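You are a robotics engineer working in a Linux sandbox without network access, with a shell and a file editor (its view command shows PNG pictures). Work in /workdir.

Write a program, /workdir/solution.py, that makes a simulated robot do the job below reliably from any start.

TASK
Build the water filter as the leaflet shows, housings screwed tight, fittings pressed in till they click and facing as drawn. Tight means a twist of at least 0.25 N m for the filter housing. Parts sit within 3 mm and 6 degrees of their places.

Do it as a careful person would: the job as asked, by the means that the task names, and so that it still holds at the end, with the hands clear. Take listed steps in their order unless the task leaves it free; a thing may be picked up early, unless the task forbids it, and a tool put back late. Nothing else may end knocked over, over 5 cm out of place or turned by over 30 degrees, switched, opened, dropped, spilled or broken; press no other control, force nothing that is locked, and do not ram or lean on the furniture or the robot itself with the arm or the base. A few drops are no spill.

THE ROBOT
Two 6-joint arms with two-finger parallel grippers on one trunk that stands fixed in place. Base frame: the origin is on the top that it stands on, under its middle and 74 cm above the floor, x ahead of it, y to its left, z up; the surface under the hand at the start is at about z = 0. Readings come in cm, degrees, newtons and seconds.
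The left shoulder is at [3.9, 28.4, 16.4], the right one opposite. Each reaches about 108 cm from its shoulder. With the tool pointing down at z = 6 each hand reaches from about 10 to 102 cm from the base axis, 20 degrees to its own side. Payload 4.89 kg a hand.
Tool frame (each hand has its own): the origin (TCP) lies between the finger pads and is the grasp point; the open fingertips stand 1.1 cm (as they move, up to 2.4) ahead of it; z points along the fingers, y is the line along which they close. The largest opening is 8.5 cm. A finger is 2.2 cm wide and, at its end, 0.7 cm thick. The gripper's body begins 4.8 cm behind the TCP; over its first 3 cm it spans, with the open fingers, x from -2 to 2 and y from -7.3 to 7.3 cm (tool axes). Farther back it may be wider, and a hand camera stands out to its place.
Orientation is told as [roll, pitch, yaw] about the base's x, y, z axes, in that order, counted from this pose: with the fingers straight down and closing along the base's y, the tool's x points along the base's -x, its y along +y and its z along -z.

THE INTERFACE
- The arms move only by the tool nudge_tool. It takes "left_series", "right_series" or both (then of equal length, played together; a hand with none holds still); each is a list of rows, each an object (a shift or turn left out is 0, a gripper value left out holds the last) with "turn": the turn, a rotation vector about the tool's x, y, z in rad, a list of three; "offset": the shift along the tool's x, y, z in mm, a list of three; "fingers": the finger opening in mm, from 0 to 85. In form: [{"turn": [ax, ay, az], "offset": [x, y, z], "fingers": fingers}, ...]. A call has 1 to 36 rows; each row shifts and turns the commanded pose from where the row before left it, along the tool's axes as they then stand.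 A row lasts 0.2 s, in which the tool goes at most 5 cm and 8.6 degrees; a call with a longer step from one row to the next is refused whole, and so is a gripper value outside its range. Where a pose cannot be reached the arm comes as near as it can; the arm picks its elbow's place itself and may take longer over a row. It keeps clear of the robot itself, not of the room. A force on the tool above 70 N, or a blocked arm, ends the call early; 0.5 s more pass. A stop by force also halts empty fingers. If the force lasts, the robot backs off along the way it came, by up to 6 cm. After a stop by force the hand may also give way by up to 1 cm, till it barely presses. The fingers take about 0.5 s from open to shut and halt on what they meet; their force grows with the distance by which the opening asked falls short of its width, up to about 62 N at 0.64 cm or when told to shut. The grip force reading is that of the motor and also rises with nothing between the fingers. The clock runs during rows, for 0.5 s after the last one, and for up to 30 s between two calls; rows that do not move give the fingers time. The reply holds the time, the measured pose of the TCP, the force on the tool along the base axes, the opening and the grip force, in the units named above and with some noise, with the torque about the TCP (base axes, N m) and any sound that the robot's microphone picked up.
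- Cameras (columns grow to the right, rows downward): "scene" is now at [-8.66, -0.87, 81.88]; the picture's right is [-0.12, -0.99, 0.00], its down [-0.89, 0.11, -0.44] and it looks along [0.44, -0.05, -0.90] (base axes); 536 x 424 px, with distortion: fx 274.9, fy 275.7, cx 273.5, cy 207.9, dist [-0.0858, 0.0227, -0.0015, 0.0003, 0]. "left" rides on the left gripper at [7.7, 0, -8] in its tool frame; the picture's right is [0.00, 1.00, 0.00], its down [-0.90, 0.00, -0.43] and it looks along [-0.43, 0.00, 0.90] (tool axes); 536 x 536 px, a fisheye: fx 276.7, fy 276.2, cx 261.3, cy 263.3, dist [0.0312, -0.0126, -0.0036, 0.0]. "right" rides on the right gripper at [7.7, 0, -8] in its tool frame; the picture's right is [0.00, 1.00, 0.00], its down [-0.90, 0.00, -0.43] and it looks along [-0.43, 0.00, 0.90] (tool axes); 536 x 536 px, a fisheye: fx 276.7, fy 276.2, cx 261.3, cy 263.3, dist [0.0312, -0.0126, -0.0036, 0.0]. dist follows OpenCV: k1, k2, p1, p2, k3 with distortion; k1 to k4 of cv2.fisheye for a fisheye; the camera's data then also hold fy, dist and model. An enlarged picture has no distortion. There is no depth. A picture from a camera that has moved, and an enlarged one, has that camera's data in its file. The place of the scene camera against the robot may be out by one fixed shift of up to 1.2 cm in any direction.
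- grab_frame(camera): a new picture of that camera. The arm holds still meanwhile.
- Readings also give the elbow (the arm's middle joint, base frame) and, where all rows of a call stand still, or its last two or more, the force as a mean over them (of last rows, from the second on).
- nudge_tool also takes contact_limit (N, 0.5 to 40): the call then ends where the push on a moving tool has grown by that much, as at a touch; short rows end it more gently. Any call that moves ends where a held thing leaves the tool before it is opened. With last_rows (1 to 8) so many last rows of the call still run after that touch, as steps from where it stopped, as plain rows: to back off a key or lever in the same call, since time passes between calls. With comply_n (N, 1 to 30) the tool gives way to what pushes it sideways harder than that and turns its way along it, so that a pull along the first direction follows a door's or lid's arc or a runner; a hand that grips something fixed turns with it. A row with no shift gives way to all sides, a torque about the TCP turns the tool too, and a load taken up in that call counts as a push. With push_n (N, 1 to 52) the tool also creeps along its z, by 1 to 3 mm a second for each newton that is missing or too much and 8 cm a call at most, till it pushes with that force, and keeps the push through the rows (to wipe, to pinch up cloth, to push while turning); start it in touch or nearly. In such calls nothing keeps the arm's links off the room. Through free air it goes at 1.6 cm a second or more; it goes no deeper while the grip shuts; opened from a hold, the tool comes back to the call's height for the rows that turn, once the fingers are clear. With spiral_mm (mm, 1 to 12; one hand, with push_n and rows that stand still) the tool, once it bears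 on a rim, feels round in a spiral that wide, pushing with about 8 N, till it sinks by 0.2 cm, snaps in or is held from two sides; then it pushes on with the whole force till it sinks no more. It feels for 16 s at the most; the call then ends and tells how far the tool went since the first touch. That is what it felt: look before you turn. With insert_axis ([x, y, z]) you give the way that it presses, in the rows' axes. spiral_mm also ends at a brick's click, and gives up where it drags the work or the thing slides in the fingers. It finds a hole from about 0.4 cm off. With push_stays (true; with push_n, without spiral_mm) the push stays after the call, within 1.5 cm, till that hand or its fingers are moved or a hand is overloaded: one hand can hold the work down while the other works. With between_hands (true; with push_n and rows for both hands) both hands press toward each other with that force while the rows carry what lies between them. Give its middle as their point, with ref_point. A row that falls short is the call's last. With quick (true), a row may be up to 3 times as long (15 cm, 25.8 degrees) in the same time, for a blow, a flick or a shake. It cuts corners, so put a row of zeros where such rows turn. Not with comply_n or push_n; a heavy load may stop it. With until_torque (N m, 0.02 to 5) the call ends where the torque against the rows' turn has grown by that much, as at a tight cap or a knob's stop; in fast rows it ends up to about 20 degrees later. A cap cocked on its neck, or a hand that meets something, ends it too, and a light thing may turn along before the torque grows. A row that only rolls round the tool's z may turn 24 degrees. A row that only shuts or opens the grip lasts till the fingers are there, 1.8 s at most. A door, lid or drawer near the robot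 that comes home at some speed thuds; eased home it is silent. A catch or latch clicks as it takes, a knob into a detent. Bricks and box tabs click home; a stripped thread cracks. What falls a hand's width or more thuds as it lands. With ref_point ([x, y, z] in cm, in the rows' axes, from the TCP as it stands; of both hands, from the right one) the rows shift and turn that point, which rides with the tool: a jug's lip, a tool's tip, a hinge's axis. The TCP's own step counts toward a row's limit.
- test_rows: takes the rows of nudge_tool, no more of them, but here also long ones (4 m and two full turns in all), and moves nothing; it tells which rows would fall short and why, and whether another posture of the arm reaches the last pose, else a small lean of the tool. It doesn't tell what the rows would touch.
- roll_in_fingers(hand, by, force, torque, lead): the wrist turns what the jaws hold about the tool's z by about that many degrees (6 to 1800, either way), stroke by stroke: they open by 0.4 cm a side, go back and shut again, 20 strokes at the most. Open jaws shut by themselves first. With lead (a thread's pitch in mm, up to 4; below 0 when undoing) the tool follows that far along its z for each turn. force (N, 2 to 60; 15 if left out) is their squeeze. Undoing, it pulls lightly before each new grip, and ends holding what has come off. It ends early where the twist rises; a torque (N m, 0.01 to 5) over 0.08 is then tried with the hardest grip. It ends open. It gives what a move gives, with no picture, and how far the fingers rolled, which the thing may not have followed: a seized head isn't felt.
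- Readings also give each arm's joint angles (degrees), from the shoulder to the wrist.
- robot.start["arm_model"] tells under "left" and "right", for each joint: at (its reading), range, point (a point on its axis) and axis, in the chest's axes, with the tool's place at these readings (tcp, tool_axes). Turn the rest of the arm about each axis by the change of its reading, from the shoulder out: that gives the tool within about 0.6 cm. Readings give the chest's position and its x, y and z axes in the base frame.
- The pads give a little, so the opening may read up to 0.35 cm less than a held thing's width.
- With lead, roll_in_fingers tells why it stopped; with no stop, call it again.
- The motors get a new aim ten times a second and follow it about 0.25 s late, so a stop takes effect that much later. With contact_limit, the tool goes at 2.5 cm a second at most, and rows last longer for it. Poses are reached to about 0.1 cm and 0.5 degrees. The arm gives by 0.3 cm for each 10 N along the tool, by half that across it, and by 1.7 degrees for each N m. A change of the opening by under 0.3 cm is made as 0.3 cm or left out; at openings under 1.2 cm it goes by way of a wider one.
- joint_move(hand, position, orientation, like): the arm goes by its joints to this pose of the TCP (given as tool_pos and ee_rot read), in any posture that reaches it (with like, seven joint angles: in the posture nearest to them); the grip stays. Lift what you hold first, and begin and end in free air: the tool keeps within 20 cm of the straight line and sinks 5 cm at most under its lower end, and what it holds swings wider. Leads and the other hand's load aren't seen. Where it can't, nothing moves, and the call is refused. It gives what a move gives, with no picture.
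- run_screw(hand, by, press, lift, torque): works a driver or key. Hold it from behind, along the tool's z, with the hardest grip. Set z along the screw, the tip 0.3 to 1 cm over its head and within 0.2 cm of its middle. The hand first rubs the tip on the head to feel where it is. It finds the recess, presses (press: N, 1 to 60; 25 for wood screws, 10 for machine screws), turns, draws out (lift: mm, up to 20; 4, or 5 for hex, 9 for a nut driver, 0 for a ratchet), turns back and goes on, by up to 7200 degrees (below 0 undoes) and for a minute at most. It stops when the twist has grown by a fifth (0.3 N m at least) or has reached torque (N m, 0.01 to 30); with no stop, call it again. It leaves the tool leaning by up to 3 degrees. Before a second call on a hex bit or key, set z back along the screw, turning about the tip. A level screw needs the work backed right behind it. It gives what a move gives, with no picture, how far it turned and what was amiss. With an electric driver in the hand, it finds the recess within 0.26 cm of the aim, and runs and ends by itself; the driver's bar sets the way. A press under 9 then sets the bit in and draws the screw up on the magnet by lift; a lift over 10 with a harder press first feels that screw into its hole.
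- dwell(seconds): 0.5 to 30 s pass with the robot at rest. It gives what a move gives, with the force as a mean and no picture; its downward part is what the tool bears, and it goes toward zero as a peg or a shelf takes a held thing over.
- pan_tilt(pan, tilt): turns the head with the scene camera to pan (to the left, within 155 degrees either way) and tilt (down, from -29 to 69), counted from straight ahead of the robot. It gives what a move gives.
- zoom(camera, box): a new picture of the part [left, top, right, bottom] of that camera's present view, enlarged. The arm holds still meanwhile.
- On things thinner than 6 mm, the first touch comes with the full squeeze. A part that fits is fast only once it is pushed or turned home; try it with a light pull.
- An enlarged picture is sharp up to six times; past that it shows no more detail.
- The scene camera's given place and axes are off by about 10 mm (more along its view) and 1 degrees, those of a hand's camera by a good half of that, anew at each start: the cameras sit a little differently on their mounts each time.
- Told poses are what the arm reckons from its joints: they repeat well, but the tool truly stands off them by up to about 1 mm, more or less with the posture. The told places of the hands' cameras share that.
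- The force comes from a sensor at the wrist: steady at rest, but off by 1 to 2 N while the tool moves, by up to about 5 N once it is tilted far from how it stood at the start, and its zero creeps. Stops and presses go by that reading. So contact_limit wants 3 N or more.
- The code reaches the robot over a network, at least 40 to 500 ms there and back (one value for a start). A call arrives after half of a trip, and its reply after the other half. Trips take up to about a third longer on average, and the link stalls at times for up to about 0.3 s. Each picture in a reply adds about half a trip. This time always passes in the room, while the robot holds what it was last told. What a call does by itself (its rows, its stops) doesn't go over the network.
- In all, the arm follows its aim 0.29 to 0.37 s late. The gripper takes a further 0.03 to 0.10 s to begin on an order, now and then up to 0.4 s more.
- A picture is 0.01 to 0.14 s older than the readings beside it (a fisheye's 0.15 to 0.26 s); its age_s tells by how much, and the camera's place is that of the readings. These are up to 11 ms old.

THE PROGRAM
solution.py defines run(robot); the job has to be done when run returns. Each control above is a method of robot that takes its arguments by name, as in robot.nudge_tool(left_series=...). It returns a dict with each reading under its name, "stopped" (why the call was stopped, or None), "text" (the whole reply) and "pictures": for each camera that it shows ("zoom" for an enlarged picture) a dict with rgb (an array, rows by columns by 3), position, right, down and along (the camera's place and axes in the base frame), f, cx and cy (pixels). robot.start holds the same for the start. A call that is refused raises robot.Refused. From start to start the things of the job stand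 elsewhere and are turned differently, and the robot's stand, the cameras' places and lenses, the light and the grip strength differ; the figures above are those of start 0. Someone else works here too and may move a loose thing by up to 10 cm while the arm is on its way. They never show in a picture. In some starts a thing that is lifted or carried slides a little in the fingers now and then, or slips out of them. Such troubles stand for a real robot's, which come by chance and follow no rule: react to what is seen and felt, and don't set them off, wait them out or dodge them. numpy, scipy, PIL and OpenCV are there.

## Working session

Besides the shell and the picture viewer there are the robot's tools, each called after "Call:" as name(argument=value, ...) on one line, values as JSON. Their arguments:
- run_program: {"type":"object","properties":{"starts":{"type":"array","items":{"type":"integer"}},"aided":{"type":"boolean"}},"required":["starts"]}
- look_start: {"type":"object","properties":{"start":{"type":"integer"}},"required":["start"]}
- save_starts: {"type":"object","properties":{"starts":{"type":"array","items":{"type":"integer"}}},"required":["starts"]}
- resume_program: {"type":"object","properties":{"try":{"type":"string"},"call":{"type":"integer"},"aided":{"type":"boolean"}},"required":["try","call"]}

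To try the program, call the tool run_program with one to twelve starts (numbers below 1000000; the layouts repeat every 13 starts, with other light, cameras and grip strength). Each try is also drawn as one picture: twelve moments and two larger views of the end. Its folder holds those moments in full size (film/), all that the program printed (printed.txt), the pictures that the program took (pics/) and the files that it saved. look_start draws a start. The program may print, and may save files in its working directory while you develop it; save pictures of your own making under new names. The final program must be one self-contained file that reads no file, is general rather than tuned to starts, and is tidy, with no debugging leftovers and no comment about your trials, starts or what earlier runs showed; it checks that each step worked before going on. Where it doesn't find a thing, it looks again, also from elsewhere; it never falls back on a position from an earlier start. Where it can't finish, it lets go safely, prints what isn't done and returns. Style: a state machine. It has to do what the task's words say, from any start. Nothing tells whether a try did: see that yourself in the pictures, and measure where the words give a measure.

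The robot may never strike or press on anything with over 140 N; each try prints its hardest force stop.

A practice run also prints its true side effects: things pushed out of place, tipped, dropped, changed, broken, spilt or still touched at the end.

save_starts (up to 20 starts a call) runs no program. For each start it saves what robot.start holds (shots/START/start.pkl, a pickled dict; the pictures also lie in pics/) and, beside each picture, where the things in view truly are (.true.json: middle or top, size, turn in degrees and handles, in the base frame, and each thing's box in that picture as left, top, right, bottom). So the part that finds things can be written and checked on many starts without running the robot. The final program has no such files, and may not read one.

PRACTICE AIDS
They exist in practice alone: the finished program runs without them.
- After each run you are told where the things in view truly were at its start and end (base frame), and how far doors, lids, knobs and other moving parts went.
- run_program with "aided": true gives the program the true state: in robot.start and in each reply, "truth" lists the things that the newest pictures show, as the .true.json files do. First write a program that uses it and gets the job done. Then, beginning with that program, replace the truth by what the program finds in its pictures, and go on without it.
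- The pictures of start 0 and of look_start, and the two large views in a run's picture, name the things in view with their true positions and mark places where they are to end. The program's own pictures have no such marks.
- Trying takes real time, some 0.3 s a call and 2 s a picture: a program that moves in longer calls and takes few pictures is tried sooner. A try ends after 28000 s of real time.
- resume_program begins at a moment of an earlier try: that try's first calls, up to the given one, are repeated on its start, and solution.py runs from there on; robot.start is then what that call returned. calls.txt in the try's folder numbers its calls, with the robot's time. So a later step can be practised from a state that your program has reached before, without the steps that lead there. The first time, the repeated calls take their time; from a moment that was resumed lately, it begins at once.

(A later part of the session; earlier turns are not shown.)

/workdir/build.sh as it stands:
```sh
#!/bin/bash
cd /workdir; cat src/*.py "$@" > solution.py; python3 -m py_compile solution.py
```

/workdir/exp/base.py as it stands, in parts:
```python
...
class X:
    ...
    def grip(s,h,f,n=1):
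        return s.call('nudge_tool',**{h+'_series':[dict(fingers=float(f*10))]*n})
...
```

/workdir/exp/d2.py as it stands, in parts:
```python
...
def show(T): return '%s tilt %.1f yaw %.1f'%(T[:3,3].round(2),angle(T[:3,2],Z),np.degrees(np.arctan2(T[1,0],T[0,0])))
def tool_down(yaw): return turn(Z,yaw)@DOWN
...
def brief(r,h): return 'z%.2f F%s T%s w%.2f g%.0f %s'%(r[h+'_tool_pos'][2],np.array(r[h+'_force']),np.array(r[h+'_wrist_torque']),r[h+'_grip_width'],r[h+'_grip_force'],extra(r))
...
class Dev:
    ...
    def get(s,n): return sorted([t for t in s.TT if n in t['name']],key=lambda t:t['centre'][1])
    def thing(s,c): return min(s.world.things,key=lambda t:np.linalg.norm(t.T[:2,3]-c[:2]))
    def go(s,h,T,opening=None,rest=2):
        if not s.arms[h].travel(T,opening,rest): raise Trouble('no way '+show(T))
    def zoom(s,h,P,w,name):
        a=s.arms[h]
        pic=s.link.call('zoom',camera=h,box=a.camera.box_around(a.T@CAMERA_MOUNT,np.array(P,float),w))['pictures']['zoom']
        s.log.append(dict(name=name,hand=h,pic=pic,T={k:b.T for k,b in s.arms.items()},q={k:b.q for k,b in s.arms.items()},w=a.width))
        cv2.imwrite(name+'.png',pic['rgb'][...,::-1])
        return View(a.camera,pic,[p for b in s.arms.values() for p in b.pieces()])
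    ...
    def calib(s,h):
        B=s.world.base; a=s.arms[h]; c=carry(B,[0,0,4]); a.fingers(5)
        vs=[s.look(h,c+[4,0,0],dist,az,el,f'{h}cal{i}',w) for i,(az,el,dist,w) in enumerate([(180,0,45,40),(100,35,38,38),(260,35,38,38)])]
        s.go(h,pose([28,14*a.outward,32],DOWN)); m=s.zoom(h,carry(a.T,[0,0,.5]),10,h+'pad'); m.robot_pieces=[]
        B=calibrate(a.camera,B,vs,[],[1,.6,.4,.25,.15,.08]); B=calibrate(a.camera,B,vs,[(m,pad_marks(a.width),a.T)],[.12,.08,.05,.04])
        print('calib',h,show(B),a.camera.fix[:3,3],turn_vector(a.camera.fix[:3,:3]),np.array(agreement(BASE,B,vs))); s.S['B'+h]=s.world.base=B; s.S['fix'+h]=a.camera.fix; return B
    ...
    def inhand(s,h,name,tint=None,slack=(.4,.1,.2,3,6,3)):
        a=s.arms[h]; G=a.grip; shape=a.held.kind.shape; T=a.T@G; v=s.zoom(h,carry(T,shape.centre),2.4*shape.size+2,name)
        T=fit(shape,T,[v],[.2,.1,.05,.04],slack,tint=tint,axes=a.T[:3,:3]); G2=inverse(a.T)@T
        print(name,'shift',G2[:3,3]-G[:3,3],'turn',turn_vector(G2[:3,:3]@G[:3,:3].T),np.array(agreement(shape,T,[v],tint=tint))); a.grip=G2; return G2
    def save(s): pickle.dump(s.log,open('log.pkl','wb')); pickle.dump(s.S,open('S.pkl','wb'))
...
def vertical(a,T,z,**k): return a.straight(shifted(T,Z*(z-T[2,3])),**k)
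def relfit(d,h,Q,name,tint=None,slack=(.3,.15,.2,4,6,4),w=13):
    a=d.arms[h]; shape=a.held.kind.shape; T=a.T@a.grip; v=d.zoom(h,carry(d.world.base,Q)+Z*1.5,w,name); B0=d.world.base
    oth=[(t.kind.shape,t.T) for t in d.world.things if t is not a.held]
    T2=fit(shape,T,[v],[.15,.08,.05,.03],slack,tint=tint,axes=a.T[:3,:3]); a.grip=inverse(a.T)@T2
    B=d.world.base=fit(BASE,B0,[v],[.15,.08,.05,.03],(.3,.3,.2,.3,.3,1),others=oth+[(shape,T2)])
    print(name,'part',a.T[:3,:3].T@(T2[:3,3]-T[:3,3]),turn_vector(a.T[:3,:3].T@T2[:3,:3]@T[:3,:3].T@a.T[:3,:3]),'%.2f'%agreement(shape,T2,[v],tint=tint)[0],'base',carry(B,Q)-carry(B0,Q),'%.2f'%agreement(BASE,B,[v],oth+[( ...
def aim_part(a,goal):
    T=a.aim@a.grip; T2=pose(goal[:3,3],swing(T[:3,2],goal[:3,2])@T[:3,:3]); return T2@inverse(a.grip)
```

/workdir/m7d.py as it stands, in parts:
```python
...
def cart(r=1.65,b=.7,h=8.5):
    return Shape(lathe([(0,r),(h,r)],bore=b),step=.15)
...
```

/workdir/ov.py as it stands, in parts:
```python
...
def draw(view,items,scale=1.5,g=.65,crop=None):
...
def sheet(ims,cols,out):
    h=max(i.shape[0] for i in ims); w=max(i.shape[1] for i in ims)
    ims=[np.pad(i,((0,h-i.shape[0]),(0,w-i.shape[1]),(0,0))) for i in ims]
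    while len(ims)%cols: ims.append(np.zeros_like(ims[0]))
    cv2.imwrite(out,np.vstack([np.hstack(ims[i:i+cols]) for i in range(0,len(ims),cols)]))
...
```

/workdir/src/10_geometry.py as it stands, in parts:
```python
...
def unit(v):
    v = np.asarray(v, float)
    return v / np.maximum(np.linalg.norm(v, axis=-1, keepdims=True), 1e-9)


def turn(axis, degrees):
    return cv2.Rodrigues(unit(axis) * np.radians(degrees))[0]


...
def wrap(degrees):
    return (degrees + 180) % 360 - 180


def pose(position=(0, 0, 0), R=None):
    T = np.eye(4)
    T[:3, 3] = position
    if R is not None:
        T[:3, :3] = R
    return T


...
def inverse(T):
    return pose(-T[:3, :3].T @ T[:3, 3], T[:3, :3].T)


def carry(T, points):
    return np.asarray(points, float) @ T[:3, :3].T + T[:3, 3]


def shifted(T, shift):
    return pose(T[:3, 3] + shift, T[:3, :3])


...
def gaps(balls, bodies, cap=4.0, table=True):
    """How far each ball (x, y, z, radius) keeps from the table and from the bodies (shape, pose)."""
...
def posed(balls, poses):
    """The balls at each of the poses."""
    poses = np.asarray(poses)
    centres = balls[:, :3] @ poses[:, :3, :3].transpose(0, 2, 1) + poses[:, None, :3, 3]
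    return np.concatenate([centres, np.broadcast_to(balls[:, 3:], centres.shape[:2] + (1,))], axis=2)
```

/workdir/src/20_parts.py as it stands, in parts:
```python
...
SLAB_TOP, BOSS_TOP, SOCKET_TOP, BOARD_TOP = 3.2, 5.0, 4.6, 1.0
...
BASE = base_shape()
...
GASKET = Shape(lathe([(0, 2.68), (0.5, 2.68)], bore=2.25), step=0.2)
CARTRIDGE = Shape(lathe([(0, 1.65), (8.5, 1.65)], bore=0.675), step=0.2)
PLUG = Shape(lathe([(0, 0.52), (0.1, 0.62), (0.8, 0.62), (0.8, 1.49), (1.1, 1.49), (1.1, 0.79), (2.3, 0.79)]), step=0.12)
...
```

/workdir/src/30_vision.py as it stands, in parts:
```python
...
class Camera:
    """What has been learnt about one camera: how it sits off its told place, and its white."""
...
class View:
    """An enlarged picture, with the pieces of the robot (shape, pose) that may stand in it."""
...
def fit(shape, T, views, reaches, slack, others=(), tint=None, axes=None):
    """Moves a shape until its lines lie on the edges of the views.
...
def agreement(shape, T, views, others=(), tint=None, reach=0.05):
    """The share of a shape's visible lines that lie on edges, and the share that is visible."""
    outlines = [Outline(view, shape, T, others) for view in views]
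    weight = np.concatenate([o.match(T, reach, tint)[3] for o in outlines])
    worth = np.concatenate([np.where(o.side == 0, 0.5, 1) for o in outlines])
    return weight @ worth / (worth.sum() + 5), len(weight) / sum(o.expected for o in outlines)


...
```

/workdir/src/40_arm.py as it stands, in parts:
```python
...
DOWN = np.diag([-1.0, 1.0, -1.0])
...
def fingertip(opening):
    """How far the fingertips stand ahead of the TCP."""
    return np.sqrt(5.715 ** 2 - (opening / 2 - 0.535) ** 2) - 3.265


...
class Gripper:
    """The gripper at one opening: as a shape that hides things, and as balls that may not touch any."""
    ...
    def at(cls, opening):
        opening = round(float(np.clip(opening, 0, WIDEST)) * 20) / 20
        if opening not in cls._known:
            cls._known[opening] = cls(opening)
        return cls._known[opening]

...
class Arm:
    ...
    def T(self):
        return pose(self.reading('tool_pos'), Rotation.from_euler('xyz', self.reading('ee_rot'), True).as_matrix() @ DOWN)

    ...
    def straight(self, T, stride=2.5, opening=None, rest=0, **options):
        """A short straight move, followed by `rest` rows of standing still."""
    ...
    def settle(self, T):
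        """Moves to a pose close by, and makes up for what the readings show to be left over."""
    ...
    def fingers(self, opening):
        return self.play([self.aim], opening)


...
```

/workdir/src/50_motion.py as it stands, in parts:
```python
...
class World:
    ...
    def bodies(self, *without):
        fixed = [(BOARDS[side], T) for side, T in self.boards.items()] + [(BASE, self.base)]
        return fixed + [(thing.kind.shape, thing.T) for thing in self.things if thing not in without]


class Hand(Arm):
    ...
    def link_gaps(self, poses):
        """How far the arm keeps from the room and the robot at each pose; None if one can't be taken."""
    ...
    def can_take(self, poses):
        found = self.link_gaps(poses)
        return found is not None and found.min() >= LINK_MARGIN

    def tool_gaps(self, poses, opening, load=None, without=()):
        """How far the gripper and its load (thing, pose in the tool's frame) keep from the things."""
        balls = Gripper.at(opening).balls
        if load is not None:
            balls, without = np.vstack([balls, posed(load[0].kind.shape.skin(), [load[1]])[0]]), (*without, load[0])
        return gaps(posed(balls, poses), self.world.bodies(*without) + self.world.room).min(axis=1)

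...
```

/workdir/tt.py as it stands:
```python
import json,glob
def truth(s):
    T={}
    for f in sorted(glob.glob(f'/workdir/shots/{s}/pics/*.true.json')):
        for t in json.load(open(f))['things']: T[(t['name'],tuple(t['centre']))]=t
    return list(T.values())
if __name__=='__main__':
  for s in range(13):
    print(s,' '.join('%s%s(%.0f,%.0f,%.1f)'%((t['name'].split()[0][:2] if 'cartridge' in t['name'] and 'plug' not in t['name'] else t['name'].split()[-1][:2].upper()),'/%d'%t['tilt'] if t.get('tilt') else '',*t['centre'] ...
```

View /workdir/start0/pics/000_scene.png

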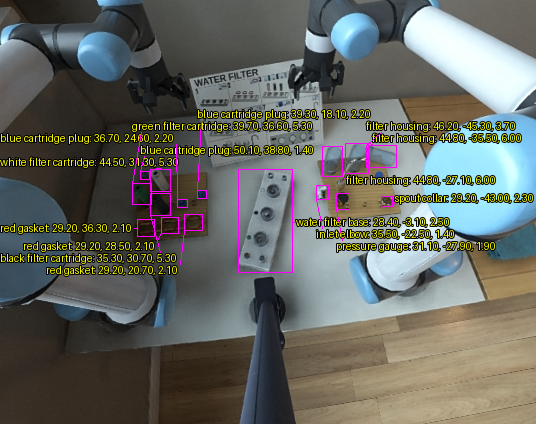

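```bash
cd /workdir && python3 tt.py | cut -c1-900; ls runs; cat ov.py mont.py
```

```text
0 BA(28,-3,2.5)y160 wh(44,31,5.3) PL/56(50,39,1.4) bl(35,31,5.3) PL(37,25,2.2) gr(40,37,5.3) PL(39,18,2.2) CO(29,-43,2.3) HO(45,-27,6.0) HO(45,-36,6.0) HO/90(46,-45,3.7) EL/90(36,-22,1.4) GA/90(31,-28,1.9)
1 BA(32,-1,2.5)y-142 wh(44,28,5.3) PL(37,36,2.4) bl(45,23,5.3) PL/41(51,32,1.2) gr(42,38,5.3) PL(37,21,2.4) CO(29,-43,2.3) HO/90(44,-27,3.7) HO/90(41,-36,3.7) HO/104(49,-45,3.6) EL/123(48,-34,1.9) GA/90(31,-38,1.9)
2 BA(28,-1,2.5)y-36 wh(49,25,5.3) PL(43,36,2.2) bl(42,18,5.3) PL(43,25,2.2) gr/90(37,45,1.6) PL(48,36,2.2) CO(29,-43,2.3) HO/90(47,-25,3.7) HO/90(47,-36,3.7) HO/90(49,-45,3.7) EL(29,-28,3.5) GA/90(30,-37,1.9)
3 BA(25,-2,2.5)y-146 wh(47,28,5.3) PL(40,33,2.2) bl(44,21,5.3) PL(37,27,2.4) gr/90(46,45,1.7) PL/10(37,21,2.2) CO(30,-41,2.3) HO/90(46,-24,3.7) HO(46,-34,6.0) HO/90(47,-46,3.7) EL/90(32,-27,1.9) GA(30,-33,4.4)
4 BA(26,-8,2.5)y-11 wh(47,26,5.3) PL/9(36,27,2.2) bl/90(42,47,1.6) PL(45,21,2.2) gr(41,34,5.3) PL(42,28,2.2) CO(29,-43,2.3) HO/90(43,-19,2.7) HO/80(50,-35,3.5) HO/90(48,-43,3.7) EL/90(31,-26,1.9) GA/90(36,-47,1.9)
5 BA(32,-6,2.5)y-160 wh(46,25,5.3) PL(37,35,2.4) bl(46,16,5.3) PL(44,37,2.2) gr(49,37,5.3) PL(38,20,2.4) CO(30,-42,2.3) HO(46,-27,6.0) HO/90(48,-35,3.7) HO/90(44,-46,3.7) EL/90(32,-28,1.9) GA/90(33,-35,1.9)
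6 BA(25,-6,2.5)y161 wh(39,28,5.3) PL(34,40,2.2) bl(38,21,5.3) PL(33,29,2.4) gr(34,34,5.3) PL(32,24,2.2) CO(24,-43,2.3) HO/90(33,-45,3.7) HO/90(38,-27,3.7) HO/90(43,-43,3.7) EL/90(40,-34,1.9) GA/90(27,-27,1.9)
7 BA(26,-0,2.5)y-179 wh(44,17,5.3) PL(39,30,2.2) bl(46,23,5.3) PL/7(50,40,1.2) gr(47,30,5.3) PL/122(36,14,1.2) HO/90(46,-26,3.7) HO(45,-36,6.0) HO/90(48,-44,3.7) EL/90(29,-28,1.9) GA/90(40,-38,1.9) SP/1(37,-32,9.6)
8 BA(31,5,2.5)y19 wh(49,48,5.3) PL/10(37,48,2.2) bl/90(47,21,1.7) PL/10(37,37,2.2) gr(43,43,5.3) PL(43,35,2.2) CO(29,-33,2.3) HO/90(48,-3,2.7) HO(44,-25,6.0) HO/90(47,-36,3.7) EL/90(31,-17,1.9) GA/90(29,-23,1.9)
9 BA(26,-3,2.5)y-39 wh(48,28,5.3) PL(39,31,2.2) bl(43,20,5.3) PL(37,26,2.2) gr(44,40,5.3) PL/7(50,34,1.2) CO(29,-43,2.3) HO/90(44,-25,3.7) HO/90(48,-33,3.7) HO/90(48,-44,3.7) EL/90(34,-23,1.4) GA/90(41,-44,1.9)
10 BA(32,-2,2.5)y-20 wh(45,25,5.3) PL(40,37,2.2) bl/90(42,7,1.7) PL/8(50,28,1.2) gr(38,20,5.3) PL/7(50,36,1.2) CO(32,-47,2.3) HO/90(44,-29,3.7) HO(48,-39,6.0) HO/100(54,-49,3.4) EL/90(35,-33,1.9) GA/90(33,-28,1.9)
11 BA(24,-3,2.5)y22 wh(41,36,5.3) PL(36,37,2.2) bl(41,27,5.3) PL/41(40,20,1.2) gr(34,24,5.3) PL/8(38,46,1.2) CO(24,-38,2.3) HO(40,-22,6.0) HO(40,-30,6.0) HO/90(36,-40,3.7) EL(24,-23,3.5) GA(24,-30,4.4)
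12 BA(29,6,2.5)y-32 wh(47,41,5.3) PL(36,41,2.2) bl(40,27,5.3) PL(42,48,2.2) gr(47,28,5.3) PL(42,42,2.2) CO(30,-35,2.3) HO(45,-19,6.0) HO/90(49,-29,3.7) HO/90(42,-37,3.7) EL/90(34,-12,0.9) GA/90(33,-20,1.9)
002_start0
003_start4
004_start0
004_start1
004_start10
004_start11
004_start12
004_start2
004_start3
004_start5
004_start6
004_start7
004_start8
004_start9
006_start11
007_start12
008_start7
009_start11
010_start11
011_start11
012_start11
013_start0
014_start0
015_start0
# offline helpers: load the program's modules, draw overlays
import glob,pickle,time,json,os,sys
for _f in sorted(glob.glob('/workdir/src/*.py')): exec(compile(open(_f).read(),_f,'exec'))
def draw(view,items,scale=1.5,g=.65,crop=None):
    im=view.rgb[...,::-1]; im=(255*np.clip(im/np.percentile(im,99.7),0,1)**g).astype(np.uint8)
    o=np.zeros(2)
    if crop is not None:
        u=view.project(np.array(crop[0],float)); h=crop[1]/2*view.f/np.linalg.norm(view.eye-crop[0]); scale=crop[2]/2/h; o=u-h
        im=cv2.warpAffine(im,np.array([[scale,0,-o[0]*scale],[0,scale,-o[1]*scale]]),(crop[2],crop[2]),flags=cv2.INTER_CUBIC)
    else:
        im=cv2.warpAffine(im,np.array([[scale,0,0],[0,scale,0.]]),(int(im.shape[1]*scale),int(im.shape[0]*scale)),flags=cv2.INTER_CUBIC)
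    for it in items:
        ol=Outline(view,it[0],it[1])
        for u,s in zip(view.project(carry(it[1],ol.points)),ol.side):
            cv2.circle(im,tuple(np.round((u-o)*scale*8).astype(int)),8,(it[2] if len(it)>2 else (0,0,255) if s else (0,255,255)),-1,cv2.LINE_AA,3)
    return im
def sheet(ims,cols,out):
    h=max(i.shape[0] for i in ims); w=max(i.shape[1] for i in ims)
    ims=[np.pad(i,((0,h-i.shape[0]),(0,w-i.shape[1]),(0,0))) for i in ims]
    while len(ims)%cols: ims.append(np.zeros_like(ims[0]))
    cv2.imwrite(out,np.vstack([np.hstack(ims[i:i+cols]) for i in range(0,len(ims),cols)]))
def show(T): return '%s tilt %.1f yaw %.1f'%(T[:3,3].round(2),angle(T[:3,2],Z),np.degrees(np.arctan2(T[1,0],T[0,0])))
np.set_printoptions(suppress=True,precision=3,linewidth=170)
import sys,cv2,numpy as np,glob,os
# mont.py cols size out files...
cols=int(sys.argv[1]); sz=int(sys.argv[2]); out=sys.argv[3]; fs=sys.argv[4:]
ims=[]
for f in fs:
    im=cv2.imread(f)
    if im is None: print('missing',f); continue
    s=sz/max(im.shape[:2]); im=cv2.resize(im,None,fx=s,fy=s,interpolation=cv2.INTER_AREA if s<1 else cv2.INTER_CUBIC)
    if os.environ.get('G'): im=(255*np.clip(im/np.percentile(im,99.5),0,1)**float(os.environ['G'])).astype(np.uint8)
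    c=np.zeros((sz,sz,3),np.uint8); c[:im.shape[0],:im.shape[1]]=im[:sz,:sz]
    cv2.putText(c,os.path.basename(f)[:-4],(3,16),0,0.5,(0,255,255),1); ims.append(c)
while len(ims)%cols: ims.append(np.zeros_like(ims[0]))
cv2.imwrite(out,np.vstack([np.hstack(ims[i:i+cols]) for i in range(0,len(ims),cols)]))
```

```bash
cd /workdir && cat > exp/e10.py <<'EOF'
def top_pick(d,h,th,z,opening,ask,name,tint=None,yaws=range(-180,180,15),pref=40,wide=None):
    a=d.arms[h]; T=th.T; shape=th.kind.shape; C=[]
    for yaw in yaws:
        P=pose(T[:3,3]+Z*z,tool_down(yaw)); ps=[P,shifted(P,Z*2),shifted(P,Z*4)]
        if a.can_take(ps): C.append((min(a.tool_gaps(ps,opening,without=[th]).min(),.8)-abs(wrap(yaw-pref))*1e-4,yaw))
    sc,yaw=max(C); R=tool_down(yaw); print(name,'yaw',yaw,'gap %.2f'%sc)
    up=max(shape.centre[2]*2-z+fingertip(opening)+1,2)
    d.go(h,pose(T[:3,3]+Z*(z+up),R),opening)
    v=d.zoom(h,carry(T,shape.centre),2.4*shape.size+3,name+'p'); T=th.T=fit(shape,T,[v],[.25,.12,.06,.03],(.5,.5,.01,.3,.3,.1),tint=tint); print(show(T),'%.2f'%agreement(shape,T,[v],tint=tint)[0])
    P=pose(T[:3,3]+Z*z,R); a.straight(shifted(P,Z*.3),contact_limit=8); a.settle(P); print(' close',brief(a.fingers(ask),h)[:150]); a.held=th; a.grip=inverse(a.T)@T
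    print(' lift',brief(vertical(a,P,P[2,3]+3,rest=2),h)[:150]); d.inhand(h,name+'h',tint); return P
def run(robot):
    d=Dev(robot,0,'/workdir/runs/013_start0/S.pkl'); h='left'; a=d.arms[h]
    d.go('right',pose([40,-42,40],DOWN)); d.world.base=d.S['Bleft']
    for i,(x,depth,tilt,bias) in enumerate([(-8.5,.42,5,.08),(0,.33,4,.05),(8.5,.42,7,.13)]):
      try:
        g=d.get('gasket')[i]; th=d.thing(g['centre']); T=th.T; T[2,3]=1.8
        C=[]
        for yaw in range(-180,180,15):
            for s in(-1,1):
                R=tool_down(yaw); P=pose(T[:3,3]+s*2.32*R[:,1]+Z*(.5-depth+2.46),R); ps=[P,shifted(P,Z*3)]
                if a.can_take(ps): C.append((min(a.tool_gaps(ps,1.6,without=[th]).min(),.25)+min(a.link_gaps(ps).min(),3)*.01+.1*min(1.5,gaps(posed(Gripper.at(1.6).balls[Gripper.at(1.6).balls[:,3]>0],ps),d.world.bodies(th)).min())-abs(yaw-40)*1e-4,yaw,s))
        _,yaw,s=max(C); print('gasket',i,max(C)); R=tool_down(yaw); grasp=lambda T: pose(T[:3,3]+s*2.32*R[:,1]+Z*(.5-depth+2.46),R)
        d.go(h,shifted(grasp(T),Z*2.5),1.6)
        v=d.zoom(h,T[:3,3],9,f'p{i}'); T=th.T=fit(GASKET,T,[v],[.25,.12,.06,.03],(.5,.5,.001,.3,.3,.1),tint=(1,-1,0)); print(show(T)); P=grasp(T)
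        a.straight(shifted(P,Z*.6)); a.settle(P); print('close',brief(a.fingers(0),h)); a.held=th; a.grip=inverse(a.T)@T
        print('lift',brief(vertical(a,P,P[2,3]+2,rest=2),h)); d.inhand(h,f'h{i}',(1,-1,0),slack=(.3,.3,.2,6,6,6)); print('bite',2.46-(a.grip[2,3]-.5))
        if a.width<.3: a.held=None; a.fingers(1.6); continue
        Q=np.array([x,0,BOSS_TOP]); G=a.grip; R=tool_down(40); d.go(h,pose(carry(d.world.base,Q)+Z*1.5-R@G[:3,3],R))
        relfit(d,h,Q,f'r{i}',(1,-1,0),slack=(.2,.15,.05,2,2,2))
        far=unit(((a.aim@a.grip)[:3,3]-a.aim[:3,3])*(1,1,0))
        def goal(z,off=0): return aim_part(a,pose(carry(d.world.base,Q+Z*z)+far*off,turn(np.cross(Z,far),tilt)))
        a.settle(goal(.6,.1)); relfit(d,h,Q,f's{i}',(1,-1,0),slack=(.05,.05,.03,1,1,1)); a.settle(goal(.45,.1))
        r=a.straight(goal(-.7,.1),stride=.1,contact_limit=4); z=carry(inverse(d.world.base),(a.T@a.grip)[:3,3])-Q; print(brief(r,h)[:70],'ring z',z)
        r=a.straight(goal(z[2]+.05,-bias),rest=2); print(' pull',brief(r,h)[:70]); d.zoom(h,carry(d.world.base,Q),9,f't{i}')
        a.fingers(1.3); a.held=None; th.T=d.world.base@pose([x,0,3.2]); vertical(a,a.aim,10,rest=2); d.zoom(h,carry(d.world.base,Q),9,f'u{i}')
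        P=pose(carry(d.world.base,Q),R); a.straight(shifted(P,Z*3.5),opening=4.75,rest=2)
        r=vertical(a,P,3.6+fingertip(4.75),stride=.25,contact_limit=6); print(' press tip z %.2f'%(a.T[2,3]-fingertip(4.75)),brief(r,h)[:70])
        vertical(a,a.aim,10,rest=2); d.zoom(h,carry(d.world.base,Q),9,f'v{i}')
      except Trouble as e: print('TROUBLE',e)
    for n,x in (('white',-8.5),('black',0)):
        th=d.thing(d.get(n)[0]['centre']); th.T[2,3]=1.0
        top_pick(d,h,th,8.3,5.5,2.8,n); Q=np.array([x,0,BOSS_TOP]); R=tool_down(40)
        d.go(h,pose(carry(d.world.base,Q)+Z*1-R@a.grip[:3,3],R)); relfit(d,h,Q,n+'r',w=16)
        g=lambda z: aim_part(a,pose(carry(d.world.base,Q+Z*z)))
        a.settle(g(.3)); r=a.straight(g(-2.2),stride=.3,contact_limit=8); print(n,'in',carry(inverse(d.world.base),(a.T@a.grip)[:3,3]),brief(r,h)[:90])
        a.fingers(5); a.held=None; th.T=d.world.base@pose([x,0,3.2]); vertical(a,a.aim,17)
    for k,(n,x) in enumerate((('white',-8.5),('black',0))):
        th=d.thing([t for t in d.get('plug') if t['centre'][2]>2][k]['centre']); cart=d.thing(carry(d.world.base,[x,0,0]))
        top_pick(d,h,th,1.4+fingertip(1.6),3.2,1.2,'plug%d'%k,(-1,0,1)); R=tool_down(40); Q=np.array([0,0,8.5])
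        d.go(h,pose(carry(cart.T,Q)+Z*1.5-R@a.grip[:3,3],R))
        v=d.zoom(h,carry(cart.T,Q),9,'plugr%d'%k); T0=cart.T; cart.T=fit(CARTRIDGE,cart.T,[v],[.15,.08,.05,.03],(.2,.2,.01,.3,.3,.1),others=[(PLUG,a.T@a.grip)]); print('cart moved',cart.T[:3,3]-T0[:3,3])
        g=lambda z: aim_part(a,pose(carry(cart.T,Q+Z*z)+X*.08*k))
        a.settle(g(.3))
        for lim in (5,10):
            r=a.straight(g(-1.1),stride=.1,contact_limit=lim); print(' plug',carry(inverse(cart.T),(a.T@a.grip)[:3,3])-Q,brief(r,h)[:200])
        d.zoom(h,carry(cart.T,Q),9,'plugt%d'%k)
        a.fingers(3); a.held=None; th.T=cart.T@pose([0,0,7.7]); vertical(a,a.aim,19,rest=1); d.zoom(h,carry(cart.T,Q),9,'plugu%d'%k)
    d.go(h,pose([40,42,40],DOWN)); d.S['things']=[t.T for t in d.world.things]
    d.calib('right'); d.go('right',pose([40,-25,35],DOWN))
    d.save()
EOF
./build.sh exp/d2.py exp/e10.py
```

```text
(no output)
```

Call:
run_program(starts=[0], aided=true)

```text
start 0: the program ran to its end; ended at 272 s after 186 calls; force stops 0; side effects: none; picture: runs/016_start0/film.png
truly, at the start (base frame, cm): water filter base middle [28.4, -3.1, 2.5], turned 160.0 degrees; red gasket middle [29.2, 36.3, 2.1], turned -90.0 degrees; white filter cartridge middle [44.5, 31.3, 5.3], turned 170.0 degrees; blue cartridge plug middle [50.1, 38.8, 1.4], turned 22.0 degrees; red gasket middle [29.2, 28.5, 2.1], turned -90.0 degrees; black filter cartridge middle [35.3, 30.7, 5.3], turned -177.0 degrees; blue cartridge plug middle [36.7, 24.6, 2.2], turned -139.0 degrees; red gasket middle [29.2, 20.7, 2.1], turned -90.0 degrees; green filter cartridge middle [39.7, 36.6, 5.3], turned 101.0 degrees; blue cartridge plug middle [39.3, 18.1, 2.2], turned -30.0 degrees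; spout collar middle [29.2, -43.0, 2.3], turned -90.0 degrees; filter housing middle [44.8, -27.1, 6.0], turned -90.0 degrees; filter housing middle [44.8, -35.5, 6.0], turned -90.0 degrees; filter housing middle [46.2, -45.3, 3.7], turned 91.0 degrees; inlet elbow middle [35.5, -22.5, 1.4], turned 94.0 degrees; pressure gauge middle [31.1, -27.9, 1.9], turned 57.0 degrees
truly, at the end (base frame, cm): water filter base middle [28.4, -3.1, 2.5], turned 160.0 degrees; red gasket middle [20.5, -0.2, 4.6], turned -66.0 degrees; white filter cartridge middle [36.4, -5.9, 7.5], turned 164.0 degrees; blue cartridge plug middle [50.2, 38.8, 1.2], turned 17.0 degrees; red gasket middle [28.4, -3.0, 4.9], turned -96.0 degrees; black filter cartridge middle [28.5, -3.1, 7.5], turned 178.0 degrees; blue cartridge plug middle [28.5, -3.1, 12.1], turned -144.0 degrees; red gasket middle [36.5, -5.9, 4.5], turned -95.0 degrees; green filter cartridge middle [39.7, 36.6, 5.3], turned 101.0 degrees; blue cartridge plug middle [36.5, -5.9, 12.2], turned -35.0 degrees; spout collar middle [29.2, -43.0, 2.3], turned -90.0 degrees; filter housing middle [44.8, -27.1, 6.0], turned -90.0 degrees; filter housing middle [44.8, -35.5, 6.0], turned -90.0 degrees; filter housing middle [46.2, -45.3, 3.7], turned 91.0 degrees; inlet elbow middle [35.5, -22.5, 1.4], turned 94.0 degrees; pressure gauge middle [31.1, -27.9, 1.9], turned 57.0 degrees
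press tip z 4.97 z7.12 F[-0.5  0.1  0.3] T[-0.03 -0.08  0.  ] w4.79 g0 stopped in row 8
white yaw 45 gap 0.80
[44.56 31.3   1.  ] tilt 0.0 yaw 0.0 0.89
 close z9.32 F[-0.1 -0.2  0.2] T[ 0.03 -0.03  0.01] w3.33 g36 
 lift z12.32 F[-0.5  0.3 -0.7] T[-0.06 -0.1   0.01] w3.33 g36 
whiteh shift [ 0.    0.04 -0.06] turn [-0.45 -0.33 -0.  ] [0.87 0.88]
whiter part [-0.    0.03 -0.04] [ 0.05 -0.04 -0.  ] 0.85 base [0.02 0.06 0.01] 0.83 rel [0.19 0.04 1.01]
white in [-8.46 -0.04  3.3 ] z11.54 F[-0.4  0.3  0.8] T[-0.06 -0.02  0.  ] w3.33 g36 stopped in row 9 (left hand): the 
black yaw 45 gap 0.80
[35.35 30.69  1.  ] tilt 0.0 yaw -0.0 0.87
 close z9.35 F[-0.4 -0.2  0. ] T[ 0.01 -0.07  0.01] w3.40 g38 
 lift z12.35 F[-0.5 -0.1 -1.1] T[ 0.   -0.07  0.  ] w3.40 g38 
blackh shift [-0.01 -0.05 -0.06] turn [ 0.06 -0.13  0.  ] [0.9 0.9]
blackr part [0.06 0.02 0.01] [-0.12  0.08  0.  ] 0.90 base [-0.03  0.   -0.04] 0.83 rel [-0.07 -0.06  1.05]
black in [-0.    0.02  3.31] z11.57 F[-0.7  0.2  0.6] T[-0.04 -0.1   0.  ] w3.40 g37 stopped in row 9 (left hand): the 
plug0 yaw 45 gap 0.80
[39.35 18.05  1.05] tilt 0.0 yaw -0.0 0.88
 close z4.90 F[-0.1 -0.1  0.5] T[ 0.01 -0.02 -0.01] w1.55 g24 
 lift z7.88 F[-0.3  0.1 -0.7] T[-0.02 -0.06  0.  ] w1.55 g24 
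plug0h shift [-0.12 -0.02  0.05] turn [-0.17 -2.43 -0.  ] [0.87 0.45]
cart moved [-0.02  0.03  0.  ]
 plug [ 0.01  0.06 -0.25] z15.34 F[-0.1  0.5  0.2] T[-0.1   0.    0.02] w1.55 g23 stopped in row 10 (left hand): the force on the tool changed by as much as was asked; the commanded pose now lies on the row's line, as far alon
 plug [-0.12  0.08 -0.61] z14.98 F[-0.1  0.4  1.1] T[-0.07 -0.05  0.02] w1.55 g23 stopped in row 9 (left hand): the force on the tool changed by as much as was asked; the commanded pose now lies on the row's line, as far along
plug1 yaw 45 gap 0.80
[36.81 24.58  1.05] tilt 0.0 yaw -0.0 0.87
 close z4.92 F[0.2 0.  0.4] T[0.   0.03 0.02] w1.55 g24 
 lift z7.88 F[-0.2  0.1 -0.7] T[-0.02 -0.04  0.  ] w1.55 g24 
plug1h shift [-0.01 -0.06  0.06] turn [-0.17 -1.45  0.  ] [0.85 0.49]
cart moved [ 0.02 -0.01  0.  ]
 plug [-0.15 -0.01 -0.51] z15.08 F[-0.4  0.  -0.1] T[-0.01 -0.05  0.01] w1.55 g24 stopped in row 12 (left hand): the force on the tool changed by as much as was asked; the commanded pose now lies on the row's line, as far alon
 plug [-0.11  0.02 -0.71] z14.88 F[-0.8  1.8  9.4] T[ 0.05 -0.03  0.01] w1.55 g24 
calib right [28.46 -3.11 -0.04] tilt 0.2 yaw 159.9 [ 0.05  0.35 -0.2 ] [0.19 0.29 0.42] [0.71 0.99]
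```

```bash
cd /workdir && head -40 runs/016_start0/printed.txt | cut -c1-200; cd runs/016_start0; G=0.7 python3 ../../mont.py 4 380 ../../v/a.png h0.png t0.png u0.png v0.png h1.png t1.png u1.png v1.png h2.png t2.png u2.png v2.png
```

```text
gasket 0 (0.42950000000000005, 45, 1)
[29.23 20.68  1.8 ] tilt 0.0 yaw 0.0
close z4.32 F[-0.1  0.1  0.5] T[-0.03 -0.03  0.  ] w0.63 g61 
lift z6.33 F[ 0.4  0.3 -0.5] T[-0.06  0.06  0.  ] w0.63 g61 
h0 shift [-0.   -0.08 -0.01] turn [ 0.62 -0.37 -0.  ] [0.85 0.76]
bite 0.4514928715934232
r0 part [-0.    0.02  0.  ] [-0.56 -0.25 -0.01] 0.81 base [-0.04 -0.07 -0.01] 0.80 rel [ 0.09 -0.09  1.45]
s0 part [0. 0. 0.] [-0.13 -0.05 -0.  ] 0.80 base [-0.03 -0.01  0.  ] 0.82 rel [-0.1  -0.04  0.57]
z7.55 F[0.2 0.2 1. ] T[-0.04  0.01 -0.01] w0.63 g61 stopped in row 9 ( ring z [-0.08  0.09 -0.15]
 pull z7.58 F[ 0.9 -2.7 -0.3] T[-0.03 -0.02 -0.01] w0.63 g61 
 press tip z 5.03 z7.18 F[ 0.2 -0.1 -0.3] T[0.02 0.04 0.01] w4.79 g0 stopped in row 8 (l
gasket 1 (0.42950000000000005, 45, 1)
[29.23 28.48  1.8 ] tilt 0.0 yaw 0.0
close z4.44 F[0.1 0.4 0.2] T[-0.05 -0.01 -0.01] w0.69 g62 
lift z6.41 F[-0.3  0.2 -0.5] T[-0.03 -0.04 -0.01] w0.69 g61 
h1 shift [ 0.    0.02 -0.02] turn [ 0.32 -1.73 -0.01] [0.84 0.78]
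bite 0.35622222875770637
r1 part [ 0.03 -0.01  0.  ] [-0.19  0.44 -0.  ] 0.86 base [-0.   -0.    0.01] 0.81 rel [-0.04 -0.05  1.46]
s1 part [-0.01  0.02  0.  ] [-0.08  0.17 -0.  ] 0.84 base [ 0.   -0.01 -0.03] 0.83 rel [-0.04  0.05  0.62]
z7.59 F[-0.1  0.2  0.5] T[-0.04  0.    0.  ] w0.69 g61 stopped in row  ring z [-0.06  0.01 -0.13]
 pull z7.66 F[ 0.1 -0.2  0. ] T[0.03 0.01 0.01] w0.69 g61 
 press tip z 5.14 z7.29 F[ 0.4 -0.1  0.8] T[-0.01  0.02  0.  ] w4.79 g0 stopped in row 7
gasket 2 (0.42750000000000005, 15, -1)
[29.24 36.33  1.8 ] tilt 0.0 yaw 0.0
close z4.35 F[ 0.2 -0.1  0.5] T[0.03 0.01 0.02] w0.69 g62 
lift z6.35 F[ 0.3  0.1 -0.7] T[-0.01  0.04 -0.01] w0.69 g62 
h2 shift [ 0.02  0.02 -0.05] turn [-0.59 -0.02  0.  ] [0.83 0.72]
bite 0.46477072882675063
r2 part [-0.01 -0.02 -0.  ] [-0.19 -0.04  0.  ] 0.80 base [0.01 0.01 0.01] 0.86 rel [-0.07  0.06  1.47]
s2 part [ 0.02 -0.    0.  ] [-0.01 -0.04  0.  ] 0.79 base [-0.02 -0.06  0.02] 0.86 rel [ 0.13 -0.14  0.57]
z7.59 F[ 0.2 -0.7  0.4] T[0.03 0.02 0.04] w0.69 g61 stopped in row 9 ( ring z [ 0.13 -0.02 -0.17]
 pull z7.66 F[-0.4  0.1 -0.2] T[0.01 0.01 0.03] w0.69 g61 
 press tip z 4.97 z7.12 F[-0.5  0.1  0.3] T[-0.03 -0.08  0.  ] w4.79 g0 stopped in row 8
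white yaw 45 gap 0.80
[44.56 31.3   1.  ] tilt 0.0 yaw 0.0 0.89
 close z9.32 F[-0.1 -0.2  0.2] T[ 0.03 -0.03  0.01] w3.33 g36 
 lift z12.32 F[-0.5  0.3 -0.7] T[-0.06 -0.1   0.01] w3.33 g36 
whiteh shift [ 0.    0.04 -0.06] turn [-0.45 -0.33 -0.  ] [0.87 0.88]
whiter part [-0.    0.03 -0.04] [ 0.05 -0.04 -0.  ] 0.85 base [0.02 0.06 0.01] 0.83 rel [0.19 0.04 1.01]
white in [-8.46 -0.04  3.3 ] z11.54 F[-0.4  0.3  0.8] T[-0.06 -0.02  0.  ] w3.33 g36 stopped in row 9 (left hand): the 
```

View /workdir/v/a.png

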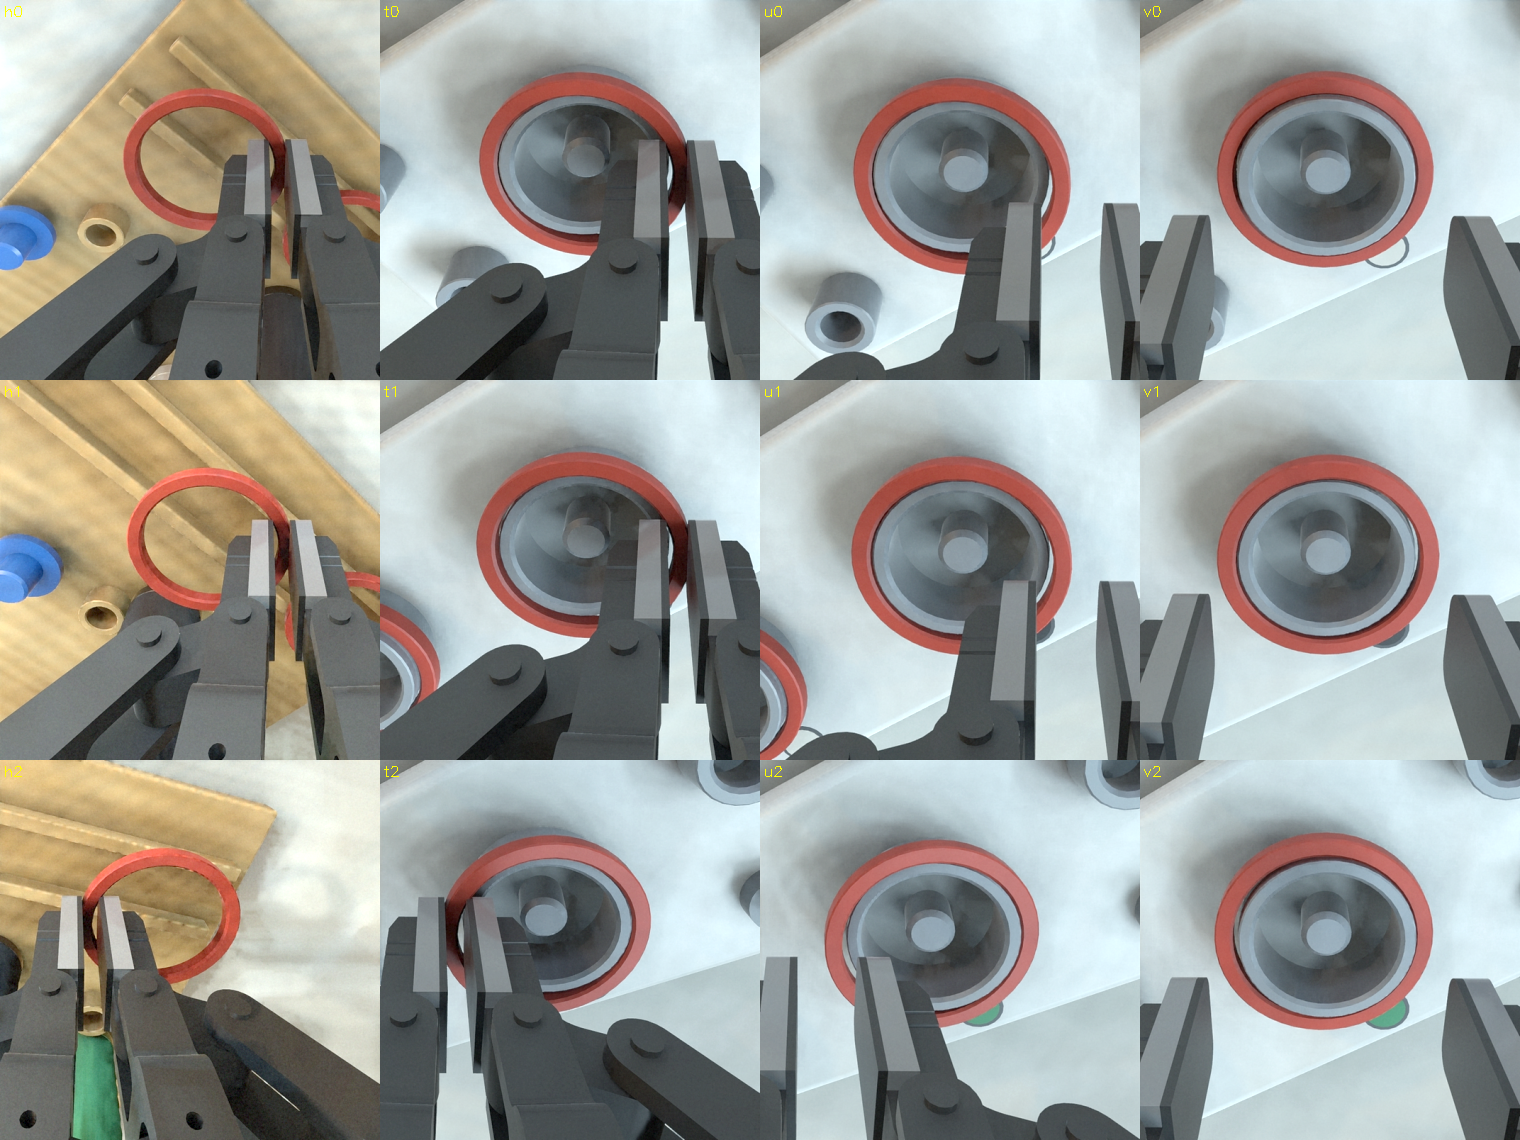

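```bash
cd /workdir && ls runs/016_start0 | tr '\n' ' '; cat > t1.py <<'EOF'
from ov import *
L=pickle.load(open('runs/016_start0/log.pkl','rb')); S=pickle.load(open('runs/016_start0/S.pkl','rb')); st=pickle.load(open('shots/0/start.pkl','rb'))
cam=Camera('left',st['pictures']['left']); cam.fix=S['fixleft']; B=S['Bleft']; ims=[]
for e in L:
    if e['name'][0] in 'uv' and len(e['name'])==2:
        v=View(cam,e['pic'],[(Gripper.at(e['w']).shape,e['T']['left'])]); x=[-8.5,0,8.5][int(e['name'][1])]
        T=B@pose([x,0,4.4]); B2=fit(BASE,B,[v],[.1,.05,.03],(.3,.3,.2,.3,.3,1),others=[(GASKET,T)])
        T=fit(GASKET,T,[v],[.2,.12,.08,.05,.03,.03],(.3,.3,1,15,15,.1),tint=(1,-1,0),others=[(BASE,B2)])
        print(e['name'],show(inverse(B2)@T),'axis in tool',e['T']['left'][:3,:3].T@T[:3,2],agreement(GASKET,T,[v],tint=(1,-1,0),others=[(BASE,B2)]), 'tool',carry(inverse(B2),e['T']['left'][:3,3]))
        if e['name'][0]=='v' or e['name']=='u1': ims.append(draw(v,[],crop=(carry(T,[0,0,0]),7,700)))
sheet(ims,2,'v/a.png')
EOF
python3 t1.py
```

```text
S.pkl blackh.png blackp.png blackr.png calls.txt film film.png h0.png h1.png h2.png log.pkl p0.png p1.png p2.png pics plug0h.png plug0p.png plug1h.png plug1p.png plugr0.png plugr1.png plugt0.png plugt1.png plugu0.png plugu1.png printed.txt r0.png r1.png r2.png rightcal0.png rightcal1.png rightcal2.png rightpad.png s0.png s1.png s2.png solution.py t0.png t1.png t2.png u0.png u1.png u2.png v0.png v1.png v2.png whiteh.png whitep.png whiter.png u0 [-8.46 -0.03  4.82] tilt 6.7 yaw 0.0 axis in tool [ 0.008 -0.033 -0.999] (np.float64(0.9019796579449202), np.float64(0.7203389830508474)) tool [-6.577 -1.212  9.983]
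v0 [-8.53  0.    4.36] tilt 0.3 yaw 0.1 axis in tool [ 0.007  0.002 -1.   ] (np.float64(0.9006954591470284), np.float64(0.5991561181434599)) tool [-8.516  0.003 10.036]
u1 [0.07 0.03 4.87] tilt 5.2 yaw 0.1 axis in tool [ 0.002 -0.014 -1.   ] (np.float64(0.889183536364969), np.float64(0.7341772151898734)) tool [ 1.87  -1.121 10.06 ]
v1 [0.05 0.06 4.74] tilt 0.7 yaw -0.0 axis in tool [ 0.008 -0.006 -1.   ] (np.float64(0.8682538403640744), np.float64(0.8354430379746836)) tool [-0.005  0.084 10.049]
u2 [8.42 0.08 4.8 ] tilt 7.1 yaw 0.2 axis in tool [-0.02  -0.012 -1.   ] (np.float64(0.8928047449084104), np.float64(0.6835443037974683)) tool [6.645 1.01  9.959]
v2 [8.45 0.08 4.5 ] tilt 0.1 yaw -0.2 axis in tool [ 0.001  0.002 -1.   ] (np.float64(0.8466793960138441), np.float64(0.6835443037974683)) tool [ 8.451  0.033 10.075]
```

View /workdir/v/a.png

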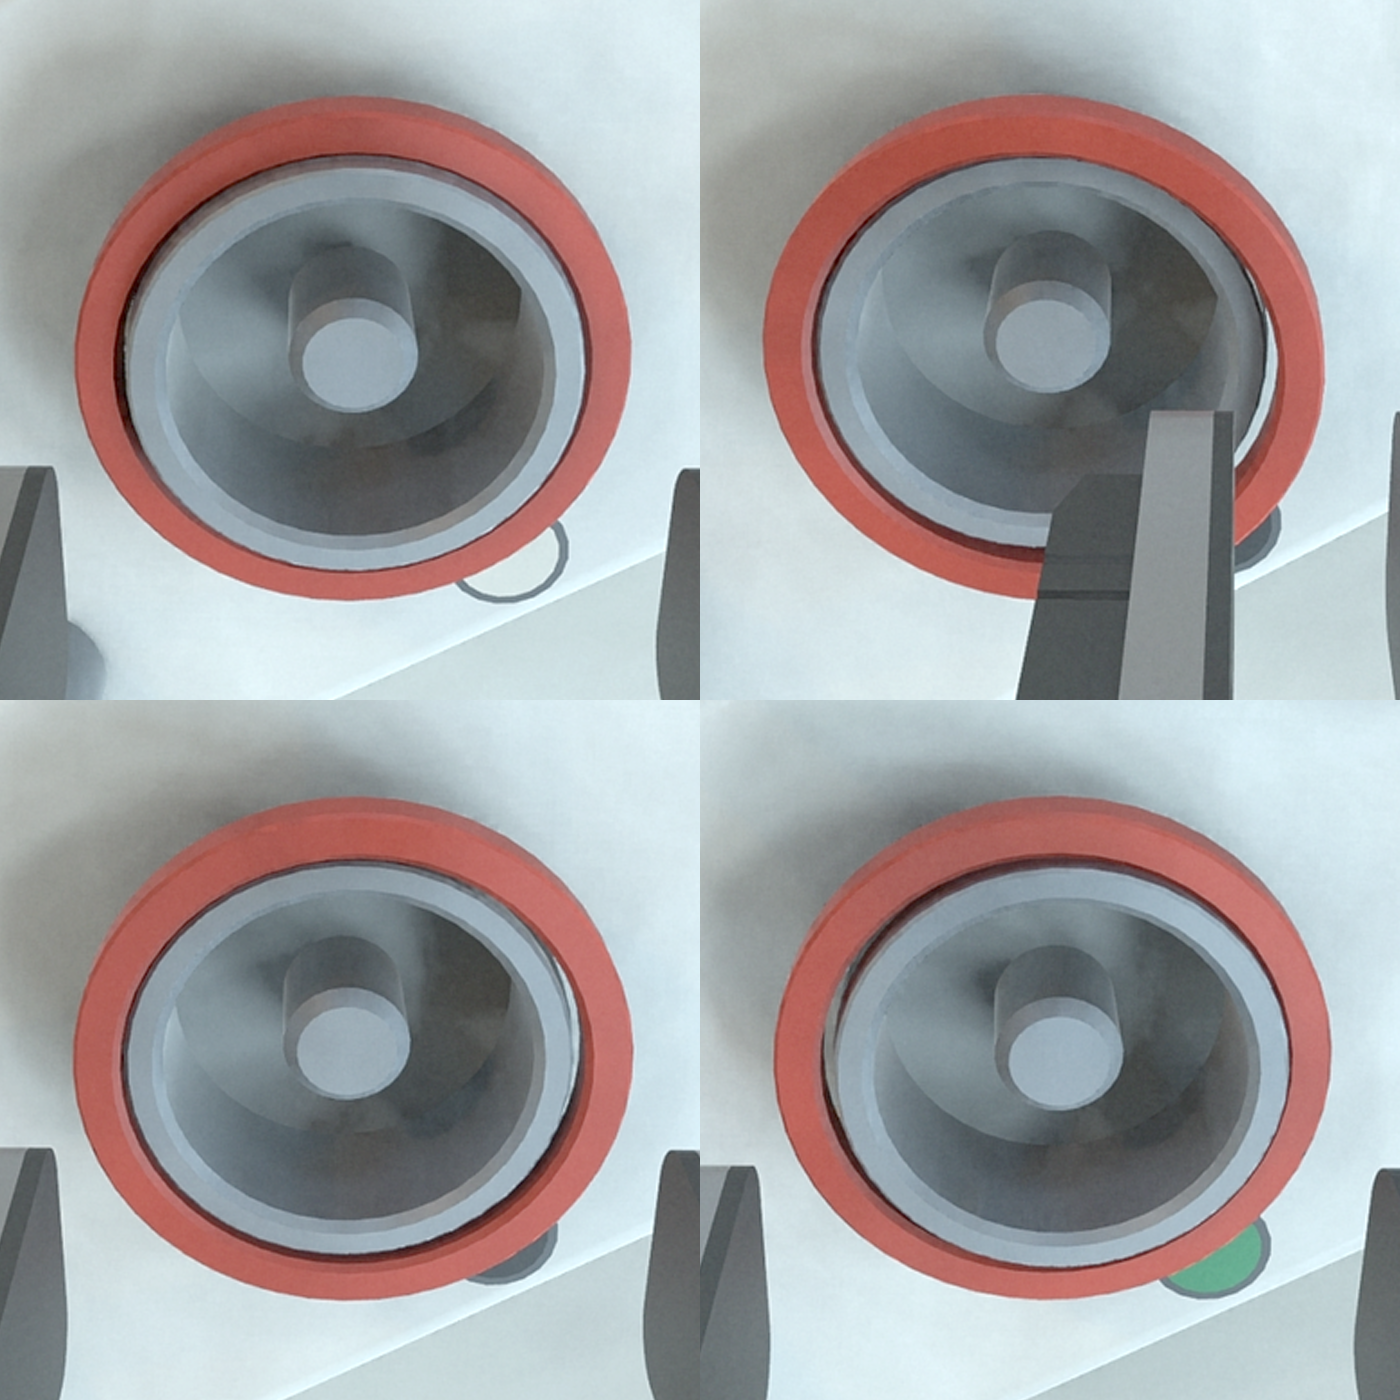

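```bash
cd /workdir && grep -n "zoom" runs/016_start0/calls.txt | sed -n '16,22p' | cut -c1-150
```

```text
68:68 92.5 s zoom
71:71 98.0 s zoom
75:75 102.6 s zoom
81:81 111.6 s zoom
84:84 115.0 s zoom
88:88 121.5 s zoom
91:91 126.7 s zoom
```

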